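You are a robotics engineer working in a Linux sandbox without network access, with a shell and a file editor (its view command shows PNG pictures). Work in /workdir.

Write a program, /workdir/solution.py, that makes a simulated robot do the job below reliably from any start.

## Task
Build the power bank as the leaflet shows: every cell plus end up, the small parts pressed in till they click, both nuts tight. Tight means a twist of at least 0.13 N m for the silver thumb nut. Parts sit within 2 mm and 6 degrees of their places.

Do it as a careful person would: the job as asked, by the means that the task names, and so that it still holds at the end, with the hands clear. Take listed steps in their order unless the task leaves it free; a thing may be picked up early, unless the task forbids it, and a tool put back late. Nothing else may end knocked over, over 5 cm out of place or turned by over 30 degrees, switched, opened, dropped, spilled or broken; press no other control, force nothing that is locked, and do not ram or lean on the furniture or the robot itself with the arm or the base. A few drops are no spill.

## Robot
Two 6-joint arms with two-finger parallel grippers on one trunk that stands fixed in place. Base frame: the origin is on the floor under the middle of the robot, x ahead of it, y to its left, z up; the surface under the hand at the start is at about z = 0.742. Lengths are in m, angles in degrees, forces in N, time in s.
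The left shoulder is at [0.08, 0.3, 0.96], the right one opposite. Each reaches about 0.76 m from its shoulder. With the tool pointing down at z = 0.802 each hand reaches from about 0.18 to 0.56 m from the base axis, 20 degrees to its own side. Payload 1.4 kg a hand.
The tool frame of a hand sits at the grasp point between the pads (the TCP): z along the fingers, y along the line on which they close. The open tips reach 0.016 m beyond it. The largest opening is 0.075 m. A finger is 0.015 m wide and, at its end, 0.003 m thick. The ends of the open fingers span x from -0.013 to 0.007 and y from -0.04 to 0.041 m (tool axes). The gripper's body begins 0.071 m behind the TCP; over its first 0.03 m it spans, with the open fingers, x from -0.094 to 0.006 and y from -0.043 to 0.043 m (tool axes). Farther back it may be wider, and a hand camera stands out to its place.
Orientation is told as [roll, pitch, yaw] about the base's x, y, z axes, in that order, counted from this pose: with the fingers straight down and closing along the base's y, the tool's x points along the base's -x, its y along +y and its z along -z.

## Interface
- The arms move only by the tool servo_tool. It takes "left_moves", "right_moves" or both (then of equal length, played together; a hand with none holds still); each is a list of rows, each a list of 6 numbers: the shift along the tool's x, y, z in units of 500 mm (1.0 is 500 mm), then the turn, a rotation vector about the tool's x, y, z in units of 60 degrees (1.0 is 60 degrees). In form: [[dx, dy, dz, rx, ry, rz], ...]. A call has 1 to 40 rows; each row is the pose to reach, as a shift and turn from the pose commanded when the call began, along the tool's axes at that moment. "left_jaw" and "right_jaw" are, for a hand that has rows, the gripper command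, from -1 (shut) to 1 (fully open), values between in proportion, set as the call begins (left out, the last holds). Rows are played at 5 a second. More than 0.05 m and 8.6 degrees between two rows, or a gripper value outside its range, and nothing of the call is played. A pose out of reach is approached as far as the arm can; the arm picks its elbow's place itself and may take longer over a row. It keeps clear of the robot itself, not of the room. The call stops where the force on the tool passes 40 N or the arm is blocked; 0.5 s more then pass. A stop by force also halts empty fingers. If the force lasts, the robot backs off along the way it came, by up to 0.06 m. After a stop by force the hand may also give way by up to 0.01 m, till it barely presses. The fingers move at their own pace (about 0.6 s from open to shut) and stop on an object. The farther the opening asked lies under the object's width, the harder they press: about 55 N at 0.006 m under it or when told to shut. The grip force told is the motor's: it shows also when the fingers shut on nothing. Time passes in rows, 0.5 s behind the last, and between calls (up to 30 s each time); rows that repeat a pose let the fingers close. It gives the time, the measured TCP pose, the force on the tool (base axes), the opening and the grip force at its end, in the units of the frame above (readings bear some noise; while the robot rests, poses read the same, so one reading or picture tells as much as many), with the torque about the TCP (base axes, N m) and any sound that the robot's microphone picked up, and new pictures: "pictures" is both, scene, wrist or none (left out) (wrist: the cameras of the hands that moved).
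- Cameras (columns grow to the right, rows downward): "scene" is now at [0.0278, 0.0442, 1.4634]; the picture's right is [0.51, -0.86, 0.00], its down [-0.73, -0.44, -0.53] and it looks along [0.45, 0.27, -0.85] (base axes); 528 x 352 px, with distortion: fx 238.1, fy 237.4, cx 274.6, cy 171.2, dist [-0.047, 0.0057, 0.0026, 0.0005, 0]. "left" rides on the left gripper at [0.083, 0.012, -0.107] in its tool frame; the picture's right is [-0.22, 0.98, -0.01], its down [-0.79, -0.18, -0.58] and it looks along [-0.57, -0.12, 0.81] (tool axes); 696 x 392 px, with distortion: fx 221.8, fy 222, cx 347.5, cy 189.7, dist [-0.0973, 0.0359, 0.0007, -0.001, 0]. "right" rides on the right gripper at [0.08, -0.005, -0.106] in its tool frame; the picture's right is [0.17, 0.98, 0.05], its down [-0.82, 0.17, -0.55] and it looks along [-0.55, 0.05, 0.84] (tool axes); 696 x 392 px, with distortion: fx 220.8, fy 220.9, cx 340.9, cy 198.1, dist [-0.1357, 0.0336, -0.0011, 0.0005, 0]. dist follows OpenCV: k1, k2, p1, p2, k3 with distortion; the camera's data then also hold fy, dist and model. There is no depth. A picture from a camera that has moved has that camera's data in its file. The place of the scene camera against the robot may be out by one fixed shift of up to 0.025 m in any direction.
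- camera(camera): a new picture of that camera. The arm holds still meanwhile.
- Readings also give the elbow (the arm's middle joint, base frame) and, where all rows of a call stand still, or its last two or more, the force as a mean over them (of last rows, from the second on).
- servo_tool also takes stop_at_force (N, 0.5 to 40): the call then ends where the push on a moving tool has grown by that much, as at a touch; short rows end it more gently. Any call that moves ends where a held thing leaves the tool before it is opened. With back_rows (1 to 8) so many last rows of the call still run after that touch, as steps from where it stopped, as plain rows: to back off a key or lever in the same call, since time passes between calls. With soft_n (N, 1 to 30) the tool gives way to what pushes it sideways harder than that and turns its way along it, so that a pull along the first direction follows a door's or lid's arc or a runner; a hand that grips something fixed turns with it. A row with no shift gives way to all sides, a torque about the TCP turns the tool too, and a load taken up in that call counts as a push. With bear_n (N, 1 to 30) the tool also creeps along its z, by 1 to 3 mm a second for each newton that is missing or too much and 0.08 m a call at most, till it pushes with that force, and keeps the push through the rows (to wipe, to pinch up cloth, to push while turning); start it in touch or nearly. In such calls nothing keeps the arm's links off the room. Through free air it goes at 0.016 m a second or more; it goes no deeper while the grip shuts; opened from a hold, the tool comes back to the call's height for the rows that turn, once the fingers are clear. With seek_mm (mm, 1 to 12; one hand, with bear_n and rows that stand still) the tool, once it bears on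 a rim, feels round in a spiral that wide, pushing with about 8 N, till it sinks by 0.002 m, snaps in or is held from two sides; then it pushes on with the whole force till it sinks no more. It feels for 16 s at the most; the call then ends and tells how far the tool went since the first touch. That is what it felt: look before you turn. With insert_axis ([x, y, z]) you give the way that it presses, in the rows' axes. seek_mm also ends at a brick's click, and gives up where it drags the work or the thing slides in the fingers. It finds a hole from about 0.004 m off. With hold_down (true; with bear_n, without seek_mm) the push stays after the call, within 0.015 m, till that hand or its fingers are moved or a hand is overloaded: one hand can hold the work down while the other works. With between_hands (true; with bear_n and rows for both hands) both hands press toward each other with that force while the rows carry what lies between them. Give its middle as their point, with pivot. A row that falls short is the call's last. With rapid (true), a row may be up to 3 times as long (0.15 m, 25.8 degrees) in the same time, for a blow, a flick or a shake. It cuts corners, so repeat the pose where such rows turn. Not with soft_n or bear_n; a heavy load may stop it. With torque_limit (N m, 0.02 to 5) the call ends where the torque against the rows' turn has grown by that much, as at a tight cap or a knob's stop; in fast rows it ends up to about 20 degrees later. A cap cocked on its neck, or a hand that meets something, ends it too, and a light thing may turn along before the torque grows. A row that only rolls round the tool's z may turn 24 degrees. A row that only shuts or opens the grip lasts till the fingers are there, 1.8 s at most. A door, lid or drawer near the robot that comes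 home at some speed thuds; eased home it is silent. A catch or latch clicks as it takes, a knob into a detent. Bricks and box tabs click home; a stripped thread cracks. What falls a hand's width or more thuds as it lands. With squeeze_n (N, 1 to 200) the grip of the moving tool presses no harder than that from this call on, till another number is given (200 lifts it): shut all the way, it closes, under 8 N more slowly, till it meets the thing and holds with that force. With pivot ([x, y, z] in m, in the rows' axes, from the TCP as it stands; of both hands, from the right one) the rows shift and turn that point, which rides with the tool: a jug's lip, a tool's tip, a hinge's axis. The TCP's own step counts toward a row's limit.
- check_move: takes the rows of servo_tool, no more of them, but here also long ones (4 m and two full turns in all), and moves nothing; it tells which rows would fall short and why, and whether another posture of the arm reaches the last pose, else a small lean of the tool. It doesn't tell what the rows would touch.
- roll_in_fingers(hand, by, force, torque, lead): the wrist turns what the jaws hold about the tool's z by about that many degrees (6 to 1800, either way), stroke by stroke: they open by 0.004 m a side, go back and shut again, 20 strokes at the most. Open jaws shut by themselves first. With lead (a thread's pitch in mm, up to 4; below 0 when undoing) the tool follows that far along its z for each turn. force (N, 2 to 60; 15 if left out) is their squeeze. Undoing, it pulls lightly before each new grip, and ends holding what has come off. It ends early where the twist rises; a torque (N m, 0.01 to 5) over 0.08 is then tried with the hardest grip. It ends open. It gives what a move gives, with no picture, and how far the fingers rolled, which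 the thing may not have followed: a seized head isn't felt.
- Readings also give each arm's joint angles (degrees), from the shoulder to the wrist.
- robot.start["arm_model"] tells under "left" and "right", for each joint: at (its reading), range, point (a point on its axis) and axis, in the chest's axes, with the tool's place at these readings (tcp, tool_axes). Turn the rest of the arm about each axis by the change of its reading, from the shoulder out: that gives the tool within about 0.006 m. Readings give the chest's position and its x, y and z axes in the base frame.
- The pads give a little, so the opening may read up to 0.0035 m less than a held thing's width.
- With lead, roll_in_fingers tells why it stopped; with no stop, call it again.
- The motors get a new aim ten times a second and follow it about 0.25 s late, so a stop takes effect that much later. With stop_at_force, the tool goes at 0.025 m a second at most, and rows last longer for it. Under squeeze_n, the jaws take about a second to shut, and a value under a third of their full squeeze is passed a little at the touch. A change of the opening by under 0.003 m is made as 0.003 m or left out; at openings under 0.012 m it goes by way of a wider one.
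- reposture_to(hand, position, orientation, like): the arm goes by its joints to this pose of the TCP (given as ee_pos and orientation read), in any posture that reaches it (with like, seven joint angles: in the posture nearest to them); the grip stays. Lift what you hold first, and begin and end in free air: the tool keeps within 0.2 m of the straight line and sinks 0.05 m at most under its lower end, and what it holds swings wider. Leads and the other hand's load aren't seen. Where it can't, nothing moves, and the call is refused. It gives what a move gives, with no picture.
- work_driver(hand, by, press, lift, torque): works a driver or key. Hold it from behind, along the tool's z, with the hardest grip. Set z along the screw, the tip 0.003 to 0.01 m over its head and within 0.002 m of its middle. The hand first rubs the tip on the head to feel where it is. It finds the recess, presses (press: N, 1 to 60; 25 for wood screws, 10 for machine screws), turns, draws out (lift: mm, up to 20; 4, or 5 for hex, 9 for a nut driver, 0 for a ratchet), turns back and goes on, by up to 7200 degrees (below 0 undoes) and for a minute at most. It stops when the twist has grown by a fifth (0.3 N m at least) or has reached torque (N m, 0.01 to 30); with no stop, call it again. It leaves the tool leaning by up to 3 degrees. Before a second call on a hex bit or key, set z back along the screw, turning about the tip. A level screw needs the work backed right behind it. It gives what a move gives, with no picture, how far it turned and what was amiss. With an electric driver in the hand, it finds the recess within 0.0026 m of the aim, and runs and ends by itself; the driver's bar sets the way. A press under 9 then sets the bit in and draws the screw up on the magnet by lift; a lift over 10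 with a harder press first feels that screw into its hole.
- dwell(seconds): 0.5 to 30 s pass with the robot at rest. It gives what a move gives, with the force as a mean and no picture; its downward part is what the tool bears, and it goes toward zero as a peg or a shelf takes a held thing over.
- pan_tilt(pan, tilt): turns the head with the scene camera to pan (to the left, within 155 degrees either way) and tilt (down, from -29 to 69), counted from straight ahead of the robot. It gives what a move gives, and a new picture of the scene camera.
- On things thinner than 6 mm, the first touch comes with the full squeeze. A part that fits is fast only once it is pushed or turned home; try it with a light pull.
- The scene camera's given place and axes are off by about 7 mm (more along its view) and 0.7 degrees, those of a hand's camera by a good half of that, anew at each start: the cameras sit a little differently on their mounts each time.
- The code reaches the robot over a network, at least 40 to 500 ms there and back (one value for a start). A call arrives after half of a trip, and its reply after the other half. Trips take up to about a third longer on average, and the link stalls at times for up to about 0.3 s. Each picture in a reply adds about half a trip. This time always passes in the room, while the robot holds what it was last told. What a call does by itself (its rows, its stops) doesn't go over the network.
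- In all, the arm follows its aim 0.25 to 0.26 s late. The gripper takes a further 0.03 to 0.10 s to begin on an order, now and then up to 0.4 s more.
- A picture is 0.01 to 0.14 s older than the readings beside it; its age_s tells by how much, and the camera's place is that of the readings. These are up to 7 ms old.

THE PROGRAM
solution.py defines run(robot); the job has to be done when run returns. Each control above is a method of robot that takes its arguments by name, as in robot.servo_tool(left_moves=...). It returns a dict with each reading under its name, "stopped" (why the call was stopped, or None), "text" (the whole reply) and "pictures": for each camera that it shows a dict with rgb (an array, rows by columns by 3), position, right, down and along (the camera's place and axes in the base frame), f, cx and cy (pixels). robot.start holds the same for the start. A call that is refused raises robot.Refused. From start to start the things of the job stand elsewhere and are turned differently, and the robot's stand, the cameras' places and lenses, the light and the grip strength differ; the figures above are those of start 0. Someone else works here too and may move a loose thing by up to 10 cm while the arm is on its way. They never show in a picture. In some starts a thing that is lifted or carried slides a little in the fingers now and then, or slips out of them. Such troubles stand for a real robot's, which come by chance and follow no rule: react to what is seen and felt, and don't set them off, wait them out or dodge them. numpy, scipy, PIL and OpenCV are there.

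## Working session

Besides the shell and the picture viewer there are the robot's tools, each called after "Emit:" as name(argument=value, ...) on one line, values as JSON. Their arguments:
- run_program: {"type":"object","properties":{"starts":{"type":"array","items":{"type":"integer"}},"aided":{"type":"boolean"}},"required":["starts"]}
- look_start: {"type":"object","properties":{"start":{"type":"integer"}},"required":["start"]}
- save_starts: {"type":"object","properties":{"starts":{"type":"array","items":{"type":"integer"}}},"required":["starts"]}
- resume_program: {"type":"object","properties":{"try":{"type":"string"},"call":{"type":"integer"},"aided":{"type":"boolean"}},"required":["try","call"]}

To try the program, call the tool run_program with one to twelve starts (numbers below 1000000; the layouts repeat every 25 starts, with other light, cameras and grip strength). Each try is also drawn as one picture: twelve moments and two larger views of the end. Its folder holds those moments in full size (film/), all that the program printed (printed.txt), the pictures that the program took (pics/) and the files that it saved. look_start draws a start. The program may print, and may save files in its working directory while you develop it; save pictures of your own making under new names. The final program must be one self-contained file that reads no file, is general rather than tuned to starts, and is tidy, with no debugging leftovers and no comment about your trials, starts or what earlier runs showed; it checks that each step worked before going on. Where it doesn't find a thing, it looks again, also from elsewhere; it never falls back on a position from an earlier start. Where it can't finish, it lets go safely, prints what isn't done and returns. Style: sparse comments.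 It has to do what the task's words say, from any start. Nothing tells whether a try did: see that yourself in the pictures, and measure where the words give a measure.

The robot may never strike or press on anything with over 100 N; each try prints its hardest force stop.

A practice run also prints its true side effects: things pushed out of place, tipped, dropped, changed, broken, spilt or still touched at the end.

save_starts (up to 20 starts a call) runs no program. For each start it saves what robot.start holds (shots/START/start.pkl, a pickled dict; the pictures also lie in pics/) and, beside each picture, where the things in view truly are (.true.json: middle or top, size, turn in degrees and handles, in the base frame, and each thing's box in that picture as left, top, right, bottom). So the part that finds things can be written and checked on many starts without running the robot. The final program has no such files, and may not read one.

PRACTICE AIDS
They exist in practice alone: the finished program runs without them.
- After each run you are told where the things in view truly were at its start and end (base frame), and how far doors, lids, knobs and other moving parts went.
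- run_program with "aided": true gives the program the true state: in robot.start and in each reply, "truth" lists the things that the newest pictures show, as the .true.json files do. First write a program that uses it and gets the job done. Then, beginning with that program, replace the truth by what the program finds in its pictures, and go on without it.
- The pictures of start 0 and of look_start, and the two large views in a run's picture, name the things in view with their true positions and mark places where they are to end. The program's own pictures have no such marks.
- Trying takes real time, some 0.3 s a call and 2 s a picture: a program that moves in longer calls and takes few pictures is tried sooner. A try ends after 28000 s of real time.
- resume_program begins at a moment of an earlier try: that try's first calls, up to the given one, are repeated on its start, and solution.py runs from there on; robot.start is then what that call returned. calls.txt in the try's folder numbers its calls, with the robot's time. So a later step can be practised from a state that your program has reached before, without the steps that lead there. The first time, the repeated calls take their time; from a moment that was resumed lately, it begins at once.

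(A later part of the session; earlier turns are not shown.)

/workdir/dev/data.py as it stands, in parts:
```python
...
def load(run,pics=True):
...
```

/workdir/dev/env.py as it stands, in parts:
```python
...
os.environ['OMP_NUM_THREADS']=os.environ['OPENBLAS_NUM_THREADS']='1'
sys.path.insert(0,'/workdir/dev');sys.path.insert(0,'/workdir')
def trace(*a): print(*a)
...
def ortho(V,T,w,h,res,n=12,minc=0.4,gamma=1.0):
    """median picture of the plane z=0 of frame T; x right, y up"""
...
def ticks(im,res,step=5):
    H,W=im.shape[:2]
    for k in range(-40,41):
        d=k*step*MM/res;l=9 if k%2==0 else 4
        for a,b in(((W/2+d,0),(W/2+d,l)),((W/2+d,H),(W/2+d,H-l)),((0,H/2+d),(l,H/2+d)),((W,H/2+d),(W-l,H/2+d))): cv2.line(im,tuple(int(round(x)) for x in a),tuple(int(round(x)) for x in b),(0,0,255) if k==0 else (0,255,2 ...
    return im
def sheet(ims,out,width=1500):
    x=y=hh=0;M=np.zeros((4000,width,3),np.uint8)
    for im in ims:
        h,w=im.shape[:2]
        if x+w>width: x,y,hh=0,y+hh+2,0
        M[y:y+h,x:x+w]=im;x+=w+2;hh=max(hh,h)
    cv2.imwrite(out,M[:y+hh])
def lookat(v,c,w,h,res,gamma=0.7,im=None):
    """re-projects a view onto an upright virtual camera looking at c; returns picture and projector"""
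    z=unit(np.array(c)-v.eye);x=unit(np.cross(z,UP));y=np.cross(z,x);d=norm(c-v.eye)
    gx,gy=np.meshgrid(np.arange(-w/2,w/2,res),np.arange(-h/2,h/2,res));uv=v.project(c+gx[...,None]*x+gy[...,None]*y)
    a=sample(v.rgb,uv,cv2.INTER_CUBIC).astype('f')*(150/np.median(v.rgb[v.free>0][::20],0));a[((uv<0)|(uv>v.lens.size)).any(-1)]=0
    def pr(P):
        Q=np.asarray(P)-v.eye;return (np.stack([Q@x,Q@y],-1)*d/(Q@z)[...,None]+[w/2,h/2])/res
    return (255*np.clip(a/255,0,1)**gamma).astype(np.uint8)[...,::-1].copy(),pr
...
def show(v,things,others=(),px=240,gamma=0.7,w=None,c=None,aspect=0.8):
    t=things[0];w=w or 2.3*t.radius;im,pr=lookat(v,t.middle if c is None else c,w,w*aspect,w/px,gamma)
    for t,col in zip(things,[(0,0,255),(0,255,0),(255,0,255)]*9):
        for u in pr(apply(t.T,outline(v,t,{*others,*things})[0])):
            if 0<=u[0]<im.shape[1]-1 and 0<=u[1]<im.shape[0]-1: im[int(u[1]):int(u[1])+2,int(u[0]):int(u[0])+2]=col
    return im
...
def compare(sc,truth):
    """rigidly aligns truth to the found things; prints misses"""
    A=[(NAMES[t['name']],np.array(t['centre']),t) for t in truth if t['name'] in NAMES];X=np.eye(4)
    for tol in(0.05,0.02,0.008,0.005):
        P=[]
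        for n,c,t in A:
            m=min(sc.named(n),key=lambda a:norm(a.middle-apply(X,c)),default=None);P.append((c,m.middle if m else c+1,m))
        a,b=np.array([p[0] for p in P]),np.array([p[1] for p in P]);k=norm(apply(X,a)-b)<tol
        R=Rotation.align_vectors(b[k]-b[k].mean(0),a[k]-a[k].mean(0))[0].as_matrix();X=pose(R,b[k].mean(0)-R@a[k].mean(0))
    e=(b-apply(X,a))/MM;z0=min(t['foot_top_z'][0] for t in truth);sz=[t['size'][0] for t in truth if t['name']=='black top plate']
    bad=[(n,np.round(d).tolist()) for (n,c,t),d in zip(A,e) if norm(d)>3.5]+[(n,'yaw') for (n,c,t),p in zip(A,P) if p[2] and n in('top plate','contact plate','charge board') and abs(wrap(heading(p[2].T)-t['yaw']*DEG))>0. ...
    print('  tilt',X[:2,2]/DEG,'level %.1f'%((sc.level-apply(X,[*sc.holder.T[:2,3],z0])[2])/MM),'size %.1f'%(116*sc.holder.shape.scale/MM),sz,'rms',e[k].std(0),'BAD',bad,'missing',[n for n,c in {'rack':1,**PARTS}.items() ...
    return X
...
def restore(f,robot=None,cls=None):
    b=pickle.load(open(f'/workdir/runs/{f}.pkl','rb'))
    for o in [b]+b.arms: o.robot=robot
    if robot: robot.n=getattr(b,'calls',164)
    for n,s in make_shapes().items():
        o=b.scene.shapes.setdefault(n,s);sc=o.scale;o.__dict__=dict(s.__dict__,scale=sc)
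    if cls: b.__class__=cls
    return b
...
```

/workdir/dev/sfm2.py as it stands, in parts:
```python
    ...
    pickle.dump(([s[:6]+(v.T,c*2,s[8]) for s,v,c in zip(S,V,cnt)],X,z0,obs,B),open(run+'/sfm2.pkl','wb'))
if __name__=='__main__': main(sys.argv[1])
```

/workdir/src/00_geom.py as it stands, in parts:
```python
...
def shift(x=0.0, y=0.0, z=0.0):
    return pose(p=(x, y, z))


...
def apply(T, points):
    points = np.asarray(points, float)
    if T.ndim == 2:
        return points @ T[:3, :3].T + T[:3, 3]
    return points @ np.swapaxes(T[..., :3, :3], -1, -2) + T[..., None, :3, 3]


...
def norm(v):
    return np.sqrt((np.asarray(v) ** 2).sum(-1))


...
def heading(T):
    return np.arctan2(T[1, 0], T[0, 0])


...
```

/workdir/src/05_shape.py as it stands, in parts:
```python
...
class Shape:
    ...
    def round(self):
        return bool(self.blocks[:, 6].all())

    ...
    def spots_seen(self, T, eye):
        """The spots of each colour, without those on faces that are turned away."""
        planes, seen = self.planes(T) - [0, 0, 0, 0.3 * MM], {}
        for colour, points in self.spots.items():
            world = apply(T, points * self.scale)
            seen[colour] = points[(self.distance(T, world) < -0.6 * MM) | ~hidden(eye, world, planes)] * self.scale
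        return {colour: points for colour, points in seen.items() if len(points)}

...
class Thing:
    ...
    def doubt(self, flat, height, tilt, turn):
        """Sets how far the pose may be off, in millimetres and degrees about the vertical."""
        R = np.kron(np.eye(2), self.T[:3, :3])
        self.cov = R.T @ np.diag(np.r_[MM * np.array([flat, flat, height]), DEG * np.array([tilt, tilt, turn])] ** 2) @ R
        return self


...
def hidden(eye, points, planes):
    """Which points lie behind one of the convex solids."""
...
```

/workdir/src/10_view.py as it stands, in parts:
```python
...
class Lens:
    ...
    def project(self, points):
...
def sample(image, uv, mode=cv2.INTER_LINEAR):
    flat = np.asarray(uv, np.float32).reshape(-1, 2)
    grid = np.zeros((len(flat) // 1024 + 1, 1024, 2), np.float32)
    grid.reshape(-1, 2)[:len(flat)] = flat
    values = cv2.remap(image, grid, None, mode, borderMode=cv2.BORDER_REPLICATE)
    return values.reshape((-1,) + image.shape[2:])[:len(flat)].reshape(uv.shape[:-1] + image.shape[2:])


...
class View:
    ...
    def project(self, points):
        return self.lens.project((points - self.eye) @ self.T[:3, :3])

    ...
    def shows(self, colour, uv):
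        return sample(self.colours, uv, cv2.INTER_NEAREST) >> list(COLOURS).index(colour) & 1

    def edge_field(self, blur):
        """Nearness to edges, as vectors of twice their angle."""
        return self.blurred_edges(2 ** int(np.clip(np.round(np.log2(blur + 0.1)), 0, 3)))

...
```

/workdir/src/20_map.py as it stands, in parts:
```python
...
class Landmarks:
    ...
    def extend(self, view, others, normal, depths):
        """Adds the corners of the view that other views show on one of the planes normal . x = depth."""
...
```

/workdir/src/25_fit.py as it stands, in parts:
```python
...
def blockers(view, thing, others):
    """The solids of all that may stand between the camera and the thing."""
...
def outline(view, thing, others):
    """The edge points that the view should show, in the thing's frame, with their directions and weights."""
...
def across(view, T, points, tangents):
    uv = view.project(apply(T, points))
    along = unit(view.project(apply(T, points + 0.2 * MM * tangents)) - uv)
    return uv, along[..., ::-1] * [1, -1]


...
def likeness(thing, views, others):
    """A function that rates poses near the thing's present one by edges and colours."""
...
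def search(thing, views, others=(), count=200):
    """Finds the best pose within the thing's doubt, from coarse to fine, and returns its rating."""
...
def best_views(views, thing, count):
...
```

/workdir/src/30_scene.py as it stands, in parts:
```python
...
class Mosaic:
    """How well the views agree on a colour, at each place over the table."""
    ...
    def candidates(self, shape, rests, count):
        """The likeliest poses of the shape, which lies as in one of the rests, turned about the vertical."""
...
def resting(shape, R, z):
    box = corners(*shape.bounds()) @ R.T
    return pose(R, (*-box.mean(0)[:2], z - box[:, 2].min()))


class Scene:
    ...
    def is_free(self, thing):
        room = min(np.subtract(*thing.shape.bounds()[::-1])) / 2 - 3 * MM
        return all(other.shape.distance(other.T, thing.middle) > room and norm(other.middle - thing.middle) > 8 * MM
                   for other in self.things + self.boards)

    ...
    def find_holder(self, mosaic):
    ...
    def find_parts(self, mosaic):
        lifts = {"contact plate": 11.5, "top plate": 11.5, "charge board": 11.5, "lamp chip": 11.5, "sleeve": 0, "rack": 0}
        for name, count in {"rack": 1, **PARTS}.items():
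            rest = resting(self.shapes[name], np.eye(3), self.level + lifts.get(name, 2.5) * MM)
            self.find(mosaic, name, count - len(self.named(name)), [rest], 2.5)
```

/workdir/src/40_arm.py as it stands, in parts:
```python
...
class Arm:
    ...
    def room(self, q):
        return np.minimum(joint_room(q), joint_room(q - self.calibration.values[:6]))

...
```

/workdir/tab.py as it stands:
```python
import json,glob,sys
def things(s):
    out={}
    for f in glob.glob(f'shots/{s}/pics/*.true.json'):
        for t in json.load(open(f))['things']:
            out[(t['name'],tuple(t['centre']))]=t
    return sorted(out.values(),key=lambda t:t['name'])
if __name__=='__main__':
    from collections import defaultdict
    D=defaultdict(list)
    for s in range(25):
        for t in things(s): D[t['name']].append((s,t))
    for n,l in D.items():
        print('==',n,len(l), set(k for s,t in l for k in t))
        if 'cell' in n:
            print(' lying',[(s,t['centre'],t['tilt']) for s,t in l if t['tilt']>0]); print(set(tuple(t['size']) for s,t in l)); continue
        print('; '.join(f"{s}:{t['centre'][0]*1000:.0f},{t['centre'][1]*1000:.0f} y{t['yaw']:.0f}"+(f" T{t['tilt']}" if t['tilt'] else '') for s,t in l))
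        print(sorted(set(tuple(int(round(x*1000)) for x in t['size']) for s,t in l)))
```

View /workdir/v/a.png

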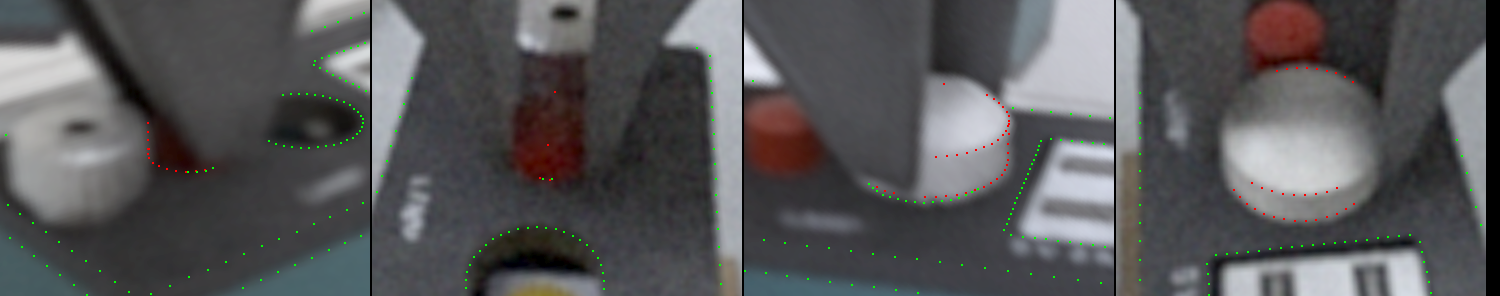

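```bash
cd /workdir && cat dev/t1.py; cat > dev/t7.py <<'E'
import sys;sys.path.insert(0,'/workdir/dev')
from env import *
import env,json,tab
def truth_of(run):
    out={}
    for l in open(f'/workdir/runs/{run}/log.jsonl'):
        d=json.loads(l)
        if d['n']>46: break
        for t in d.get('truth') or []:
            if not any(t['name']==o['name'] and norm(np.subtract(t['centre'],o['centre']))<.008 for o in out.values()): out[len(out)]=t
    return list(out.values())
if __name__=='__main__':
  for s in sys.argv[1:]:
    run=f'022_start{s}';b=restore(run+'/s0',None,Builder);sc=b.scene;L=[];env.trace=lambda *a:L.append(a);t0=time.time()
    for v in sc.views: v.__dict__.pop('colours',0)
    m=Mosaic(sc.views,*sc.AREA);sc.find_holder(m);sc.find_parts(m);print(s,round(time.time()-t0),end='');compare(sc,truth_of(run))
    print('    ',*[f"{a[0][:4]}:{'/'.join(str(round(100*x)) for x in sorted(a[1])[::-1][PARTS.get(a[0],1)-1:][:2])}" for a in L[1:]])
E
(python dev/t7.py 12 13 14 16 17 18 > /tmp/a.txt 2>&1 &  python dev/t7.py 19 20 21 22 23 24 > /tmp/b.txt 2>&1; wait); cat /tmp/a.txt /tmp/b.txt | sed 's/\.0,/,/g;s/\.0\]/]/g' | tr -s ' '
```

```text
from env import *
import env
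from tab import things
if len(sys.argv)>2: env.trace=lambda *a:0
for s in map(int,sys.argv[1:]):
    L,cal,V=survey_views(f'/workdir/runs/010_start{s}');t=time.time()
    sc=Scene(V);t1=time.time();M=Mosaic(V,*sc.AREA);sc.find_holder(M);sc.find_parts(M);print(s,round(t1-t),round(time.time()-t1),[(round(b.shape.blocks[0,3]*2),(b.T[:3,2]).round(2).tolist()) for b in sc.boards],[(t,round(float(t.rating),2)) for t in sc.things if t.rating<0.5]);compare(sc,things(s))
sheet([show(best_views(V,t,1)[0],[t],sc.things,450 if t.radius>0.1 else 140) for t in sc.things],'v/a.png')
12 20 tilt [-0.37 0.08] level 0.3 size 111.8 [0.112] rms [0.77 1.21 0.4 ] BAD [('charge board', [1002, 1008, 1011]), ('nut', [-40, 23, -1])] missing ['rack', 'charge board', 'nut']
 rack:29/17 pink:41/9 gree:49 slee:47/9 cont:54/18 top :61/39 char:29/16 lamp:45 port:53/25 butt:60/25 nut:25/24 dome:71/31
13 21 tilt [-0.09 0.2 ] level 0.6 size 123.2 [0.123] rms [0.63 1.36 0.5 ] BAD [('pink cell', [-58, -157, 0]), ('pink cell', [-56, -104, -0]), ('green cell', [-3, -105, 1]), ('charge board', [1002, 994, 1012]), ('port block', [1002, 992, 1012])] missing ['rack', 'pink cell', 'green cell', 'charge board', 'port block']
 rack:24/14 pink:31/6 gree:34/20 slee:55/19 cont:60/20 top :60/23 char:32/18 lamp:54 port:20/19 butt:57/21 nut:50/30 dome:63/27
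14 20 tilt [-0.05 0.19] level -0.2 size 118.7 [0.119] rms [0.41 0.65 0.41] BAD [('charge board', [1011, 1007, 1008]), ('nut', [1010, 1005, 1008]), ('nut', [1009, 1004, 1008])] missing ['rack', 'charge board', 'nut']
 rack:32/17 pink:39/7 gree:51 slee:57/14 cont:56/5 top :55/43 char:31/16 lamp:67 port:48/26 butt:57/24 nut:20/15 dome:77/34
16 20 tilt [0.19 0.19] level 0.8 size 109.2 [0.109] rms [0.55 1.33 0.56] BAD [('pink cell', [-17, -43, 0]), ('nut', [1009, 1008, 1020]), ('nut', [1012, 1006, 1019])] missing ['rack', 'pink cell', 'nut']
 rack:24/12 pink:34/29 gree:35/8 slee:66 cont:66 top :61/29 char:35/14 lamp:53/15 port:47/27 butt:60/25 nut:29/26 dome:64/31
17 19 tilt [-0.16 -0.09] level 0.5 size 110.2 [0.111] rms [0.52 0.55 0.53] BAD [('port block', [-175, 21, -4]), ('nut', [1010, 1013, 1004]), ('nut', [1013, 1013, 1004])] missing ['button', 'nut']
 rack:38/20 pink:45/32 gree:56 slee:54/14 cont:58/9 top :61/32 char:36/20 lamp:56/13 port:35/27 butt:20/16 nut:29/28 dome:62/47
18 22 tilt [-0.19 0.2 ] level 1.4 size 110.6 [0.112] rms [0.36 0.74 0.55] BAD [('pink cell', [49, -145, -0]), ('charge board', [1012, 994, 1005])] missing ['rack', 'pink cell', 'charge board', 'dome']
 rack:30/19 pink:30/8 gree:36/8 slee:51/22 cont:50/16 top :63/36 char:30/18 lamp:59/17 port:43/19 butt:63/23 nut:41/24 dome:32/32
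19 21 tilt [-0.44 -0.16] level 1.0 size 109.2 [0.11] rms [0.21 0.45 0.42] BAD [('charge board', [1004, 1001, 1000]), ('port block', [1004, 1001, 999]), ('nut', [1004, 1001, 1001]), ('nut', [1004, 1001, 1001])] missing ['rack', 'charge board', 'port block', 'nut']
 rack:30/12 pink:37/5 gree:39/5 slee:43/9 cont:50/15 top :58/32 char:27/15 lamp:58/28 port:21/20 butt:64/34 nut:22/15 dome:77/37
20 19 tilt [-0.36 0.05] level -0.1 size 109.6 [0.109] rms [0.74 2.22 0.45] BAD [('green cell', [1, 4, 1]), ('sleeve', [-0, 4, 0]), ('charge board', [1004, 1008, 1012])] missing ['rack', 'charge board']
 rack:34/16 pink:45/10 gree:44 slee:58/12 cont:56/7 top :64/33 char:34/21 lamp:57/12 port:56/20 butt:53/21 nut:47/31 dome:71/41
21 22 tilt [-0.35 -0.25] level 0.6 size 119.7 [0.121] rms [0.31 0.27 0.28] BAD [('sleeve', [997, 1006, 1000]), ('charge board', [1003, 1006, 1002]), ('nut', [28, -75, -0])] missing ['rack', 'sleeve', 'charge board', 'nut']
 rack:29/11 pink:38/26 gree:47/11 slee:12/9 cont:53/21 top :62/38 char:28/15 lamp:55 port:54/26 butt:70/21 nut:27/12 dome:71/28
22 22 tilt [-0.08 -0.01] level 0.6 size 123.2 [0.123] rms [0.64 1.26 0.96] BAD [] missing ['dome']
 rack:39/14 pink:47/7 gree:59/7 slee:65/20 cont:66/5 top :63/37 char:39/16 lamp:58/40 port:59/26 butt:68/30 nut:50/26 dome:24/18
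23 21 tilt [-0.31 0.01] level -0.0 size 113.6 [0.114] rms [0.72 1.35 0.36] BAD [('charge board', [1009, 993, 1012]), ('nut', [-257, 172, -1])] missing ['rack', 'charge board', 'nut']
 rack:31/11 pink:41/8 gree:49/7 slee:69/36 cont:55/14 top :64/36 char:33/14 lamp:61/23 port:58/23 butt:70/37 nut:25/22 dome:69/31
24 18 tilt [-0.48 -0.05] level 0.7 size 113.2 [0.114] rms [0.33 0.3 0.2 ] BAD [('charge board', [1008, 1010, 1007]), ('port block', [1006, 1012, 1006]), ('nut', [102, -183, 5])] missing ['rack', 'charge board', 'port block', 'nut']
 rack:30/13 pink:45/6 gree:40 slee:68/6 cont:62 top :68/27 char:35/18 lamp:54/30 port:26/23 butt:72/23 nut:23/20 dome:79/33
```

```bash
cd /workdir && cat > dev/t8.py <<'E'
from t7 import *
import io,contextlib
def gold(s):
    """survey state with things set from the truth and refined"""
    run=f'022_start{s}';b=restore(run+'/s0',None,Builder);sc=b.scene;env.trace=lambda *a:0;f=f'/workdir/runs/{run}/gold.pkl'
    for v in sc.views: v.__dict__.pop('colours',0)
    if not os.path.exists(f):
        m=Mosaic(sc.views,*sc.AREA);sc.find_holder(m);sc.find_parts(m);TR=truth_of(run)
        with contextlib.redirect_stdout(io.StringIO()): X=compare(sc,TR)
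        sc.things=[sc.holder]
        for t in TR:
            n={**NAMES,'wooden cell block':'rack'}.get(t['name'])
            if n:
                sh=sc.shapes[n];R=rot(2,t['yaw']*DEG+heading(X))@rot(0,np.pi*(t['tilt']>150));c=apply(X,t['centre']);z=apply(X,[*t['centre'][:2],t['foot_top_z'][0]])[2]
                sc.things.append(Thing(sh,shift(*c[:2])@resting(sh,R,z)))
        for t in sc.things[1:]:
            if t.shape.name!='rack': fit([t.doubt(1.5,.5,.5,1.5)],best_views(sc.views,t,7),sc.things)
        pickle.dump((sc.level,sc.holder.shape.scale,[(t.shape.name,t.T) for t in sc.things]),open(f,'wb'))
    sc.level,k,L=pickle.load(open(f,'rb'))
    for sh in sc.shapes.values(): sh.scale=k
    sc.things=[Thing(sc.shapes[n],T) for n,T in L];sc.holder=sc.things[0];return b
def parts(t,V,others):
    e=[];C={}
    for v in V:
        P,Tn,W=outline(v,t,others);uv,n=across(v,t.T,P,Tn);f=sample(v.edge_field(0),uv);e.append(np.c_[np.clip(f[:,0]*(n[:,0]**2-n[:,1]**2)+2*f[:,1]*n[:,0]*n[:,1],0,1)*W,W])
        for c,p in t.shape.spots_seen(t.T,v.eye).items():
            w=apply(t.T,p);k=(v.room(v.project(w))>0)&~hidden(v.eye,w,blockers(v,t,others));C.setdefault(c,[]).extend(v.shows(c,v.project(w))[k])
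    e=np.concatenate(e).sum(0);return {'edge':e[0]/e[1],**{c:np.mean(a or [0]) for c,a in C.items()}}
ALL=[12,13,14,16,17,18,19,20,21,22,23,24]
if __name__=='__main__':
    R={};ims={}
    for s in ALL:
        sc=gold(s).scene
        for t in sc.things:
            V=best_views(sc.views,t,7)
            for k,x in parts(t,V,sc.things).items(): R.setdefault((t.shape.name,k),{}).setdefault(s,[]).append(x)
            ims.setdefault(t.shape.name,[]).append(lookat(V[0],t.middle,.04,.034,.04/123)[0] if t.radius<.025 else show(V[0],[t],sc.things,248))
        print([t['size'] for t in truth_of(f'022_start{s}') if 'wooden cell' in t['name']][0],round(sc.holder.shape.scale/MM,2),end=';')
    print()
    for (n,k),d in sorted(R.items()): print(n,k,*[round(100*min(x)) for x in d.values()])
    sheet(ims['nut']+ims['port block']+ims['dome']+ims['charge board'][:3]+ims['rack'][:2]+ims['sleeve'][8:9],'/workdir/v/a.png')
E
cd dev && python t8.py
```

```text
Traceback (most recent call last):
  File "/workdir/dev/t8.py", line 38, in <module>
    print([t['size'] for t in truth_of(f'022_start{s}') if 'wooden cell' in t['name']][0],round(sc.holder.shape.scale/MM,2),end=';')
          ~~~~~~~~~~~~~~~~~~~~~~~~~~~~~~~~~~~~~~~~~~~~~~~~~~~~~~~~~~~~~~~~~~~~~~~~~~~~^^^
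IndexError: list index out of range
```

View /workdir/v/a.png

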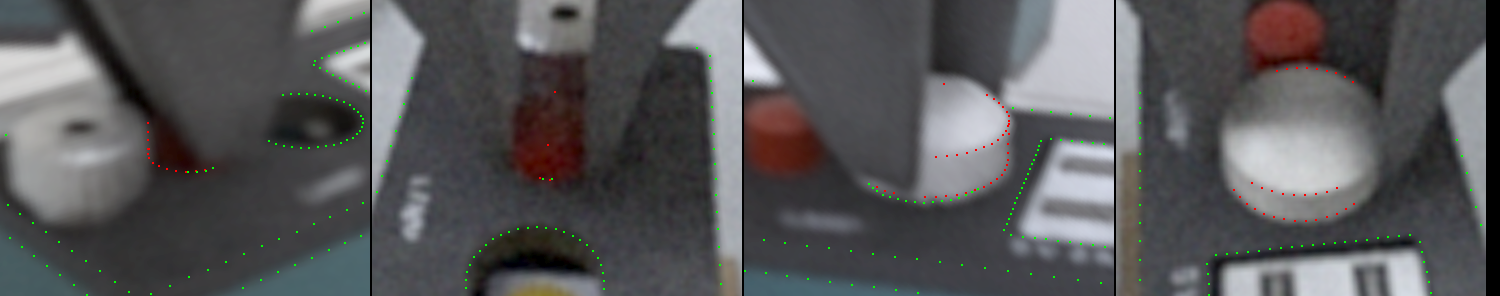

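```bash
cd /workdir/dev && rm ../v/a.png; sed -i "s/in t\['name'\]\]\[0\],round/in t['name']][:1],round/; s/ims\['rack'\]\[:2\]/ims.get('rack',[])[:2]/" t8.py && python t8.py
```

```text
[] 0.96;[] 1.06;[] 1.02;[] 0.94;[] 0.95;[] 0.95;[] 0.94;[] 0.94;[] 1.03;[] 1.06;[] 0.98;[] 0.98;
charge board black 100 100 100 97 100 100 96 100 100 100 100 100
charge board blue 77 69 77 64 84 76 81 84 78 70 79 80
charge board edge 32 34 34 39 39 33 30 35 31 42 35 37
charge board white 88 91 100 95 89 91 89 91 73 93 95 84
contact plate edge 61 65 62 69 64 60 59 61 60 69 61 66
contact plate red 100 100 98 100 100 95 100 100 100 100 100 100
contact plate yellow 85 92 83 94 83 75 77 87 85 98 84 95
dome edge 72 67
dome white 100 100
green cell edge 56 38 59 44 49 43 43 47 55 53 49 54
green cell green 67 73 84 86 89 84 80 84 71 81 82 64
green cell white 100 96 96 93 96 86 100 93 96 100 100 96
holder black 100 100 99 100 100 100 100 100 100 100 98 99
holder edge 74 68 64 72 75 70 69 76 74 70 77 75
holder wood 100 98 19 97 83 100 98 38 100 100 100 100
holder yellow 71 80 54 60 60 57 57 71 90 62 75 83
lamp chip edge 58 66 69 62 59 64 60 59 63 64 54 63
lamp chip yellow 75 100 100 86 97 95 100 100 86 92 86 86
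nut dim 71 86 86 86 100 86 100 100 100 100 86 100
nut edge 42 59 45 45 51 48 46 52 52 56 47 59
nut white 71 71 93 75 100 89 86 82 89 82 75 100
pink cell edge 50 40 43 41 47 38 39 48 51 49 44 53
pink cell pink 87 88 96 88 97 80 94 88 73 92 93 84
pink cell white 89 96 100 100 100 100 100 93 96 96 93 96
port block dim 100 100 64 72 38 55 71 88 71 98 98 100
port block edge 54 50 56 53 38 52 41 59 60 61 61 58
port block white 100 100 100 100 100 97 100 100 100 100 100 100
sleeve edge 68 66 72 74 72 69 68 71 74 74 75 77
sleeve teal 61 83 75 88 69 66 55 79 75 81 92 88
top plate black 100 99 99 100 100 100 99 100 100 100 99 100
top plate edge 63 63 58 64 62 66 60 66 64 66 66 70
```

View /workdir/v/a.png

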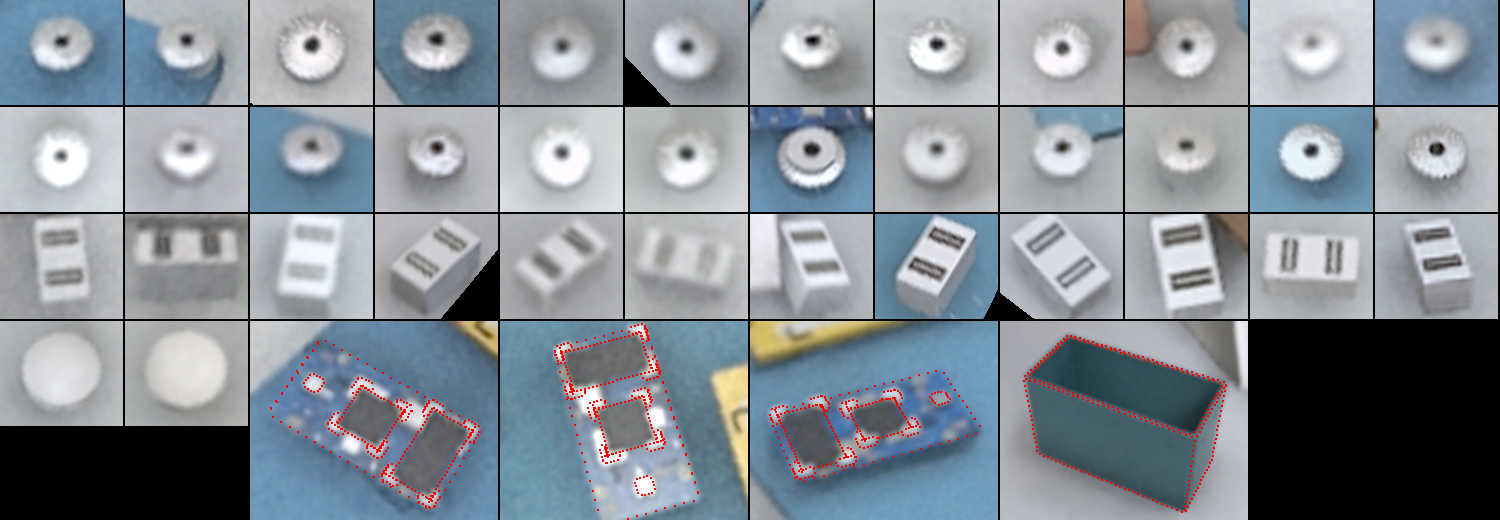

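```bash
cd /workdir/dev && cat > t9.py <<'E'
from t8 import *
for s in ALL:
    sc=gold(s).scene;G=sc.things;m=Mosaic(sc.views,*sc.AREA);print(s,end=' ')
    for n in('nut','port block','sleeve'):
        sc.things=[t for t in G if t.shape.name!=n];sh=sc.shapes[n];C=[Thing(sh,T) for T in m.candidates(sh,[resting(sh,np.eye(3),sc.level+.0025*(n!='sleeve'))],40)]
        for g in [t for t in G if t.shape.name==n]:
            k=int(np.argmin([norm(c.middle-g.middle) for c in C]));c=C[k];d=norm(c.middle-g.middle);f=sc.is_free(c);V=best_views(sc.views,c,7)
            r=search(c.doubt(3,2.5,1 if c.radius>.02 else 6,7),V,sc.things);d2=norm(c.middle-g.middle);fit([c.doubt(3,3,4,4)],V,sc.things)
            print(f"{n[:2]} #{sum(map(sc.is_free,C[:k]))}{'' if f else 'X'} d{d/MM:.0f}>{d2/MM:.0f}>{norm(c.middle-g.middle)/MM:.0f} r{100*r:.0f}>{100*likeness(c,V,sc.things)(c.T[None],0)[0]:.0f} |",end=' ')
    print([round((g.T[2,3]-sc.level)/MM) for g in G if g.shape.name in('nut','port block','sleeve')])
E
python t9.py
```

```text
12 nu #0 d1>0>0 r59>60 | nu #12 d3>2>0 r32>29 | po #0 d3>1>0 r52>53 | sl #0 d2>1>0 r48>46 | [0, 0, 4, 4]
13 nu #1 d3>1>0 r50>50 | nu #0 d2>0>0 r62>63 | po #4 d3>0>0 r48>49 | sl #0 d4>1>0 r55>56 | [-1, 0, 0, 4]
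14 nu #18 d3>1>1 r43>41 | nu #5 d3>1>0 r41>41 | po #0 d3>1>0 r47>48 | sl #0 d1>0>0 r58>56 | [-1, 0, 0, 0]
16 nu #17 d4>1>1 r45>44 | nu #4X d91>92>93 r16>16 | po #1 d3>0>0 r45>47 | sl #0 d1>1>0 r68>66 | [-1, 1, -1, 0]
17 nu #14 d3>0>0 r49>49 | nu #17 d4>1>0 r54>55 | po #3 d129>129>129 r21>20 | sl #0 d1>0>0 r54>54 | [0, -1, 0, -1]
18 nu #2 d3>1>1 r42>39 | nu #0 d3>0>0 r60>59 | po #0 d3>1>0 r43>43 | sl #0 d2>0>0 r51>50 | [-1, 0, -1, 4]
19 nu #21 d3>1>0 r47>48 | nu #18 d4>1>1 r40>40 | po #14 d42>43>43 r13>12 | sl #0 d2>1>0 r44>43 | [-1, 2, -1, -1]
20 nu #0 d3>0>0 r51>49 | nu #3 d4>1>0 r47>46 | po #0 d2>0>0 r55>56 | sl #0 d3>0>0 r56>58 | [0, 4, 5, -1]
21 nu #0 d4>1>0 r49>48 | nu #5 d3>1>0 r49>49 | po #0 d5>1>0 r53>54 | sl #0 d11>12>14 r19>20 | [2, -2, -1, 0]
22 nu #0 d1>3>4 r55>51 | nu #2 d3>0>1 r52>52 | po #0 d4>1>0 r58>59 | sl #0 d3>0>0 r65>65 | [0, 0, 17, 0]
23 nu #4 d3>0>0 r51>50 | nu #14 d117>119>120 r38>36 | po #0 d4>1>0 r57>58 | sl #0 d2>0>0 r71>69 | [0, 0, 0, 0]
24 nu #0 d1>0>0 r68>68 | nu #11 d3>1>0 r56>57 | po #10 d2>1>0 r56>57 | sl #0 d1>0>0 r69>68 | [1, 0, 3, 0]
```

```bash
cd /workdir/dev && cat > t9.py <<'E'
from t8 import *
ims=[]
for s in (12,13,16,22):
    sc=gold(s).scene;m=Mosaic(sc.views,*sc.AREA);sh=sc.shapes['rack']
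    t=Thing(sh,m.candidates(sh,[resting(sh,np.eye(3),sc.level)],1)[0]);V=best_views(sc.views,t,7);search(t.doubt(3,1,.3,5),V,sc.things)
    C=np.array([apply(inv(t.T),c.T[:3,3])/sh.scale for c in sc.things if 'cell' in c.shape.name]);print(s,sh.scale,np.round(C).astype(int).tolist())
    ims.append(ticks(ortho(sc.views,t.T@shift(z=17*sh.scale),220*sh.scale,120*sh.scale,sh.scale*.3,5),.3*MM))
sheet(ims,'/workdir/v/a.png')
E
python t9.py
```

```text
12 0.000963415766331733 [[-26, -26, 5], [75, 28, 4], [75, -24, 5], [-27, 25, 4], [25, -25, 5], [90, -249, 2], [25, 25, 4], [-77, 24, 4]]
13 0.0010624303891365835 [[75, -25, 5], [25, -25, 5], [-107, 161, -2], [-75, 25, 4], [-25, -25, 5], [-75, -26, 4], [76, 25, 5], [-24, 25, 5]]
16 0.0009410480411599066 [[-76, -26, 5], [75, 25, 5], [25, 26, 5], [25, -26, 5], [-25, -26, 5], [75, -25, 5], [-76, 26, 5], [-25, 25, 5]]
22 0.0010617215574046791 [[143, -92, 0], [-25, 25, 4], [25, 26, 5], [-159, 62, 0], [25, -25, 5], [-25, -90, 1], [3, 181, -1], [-25, -25, 5]]
```

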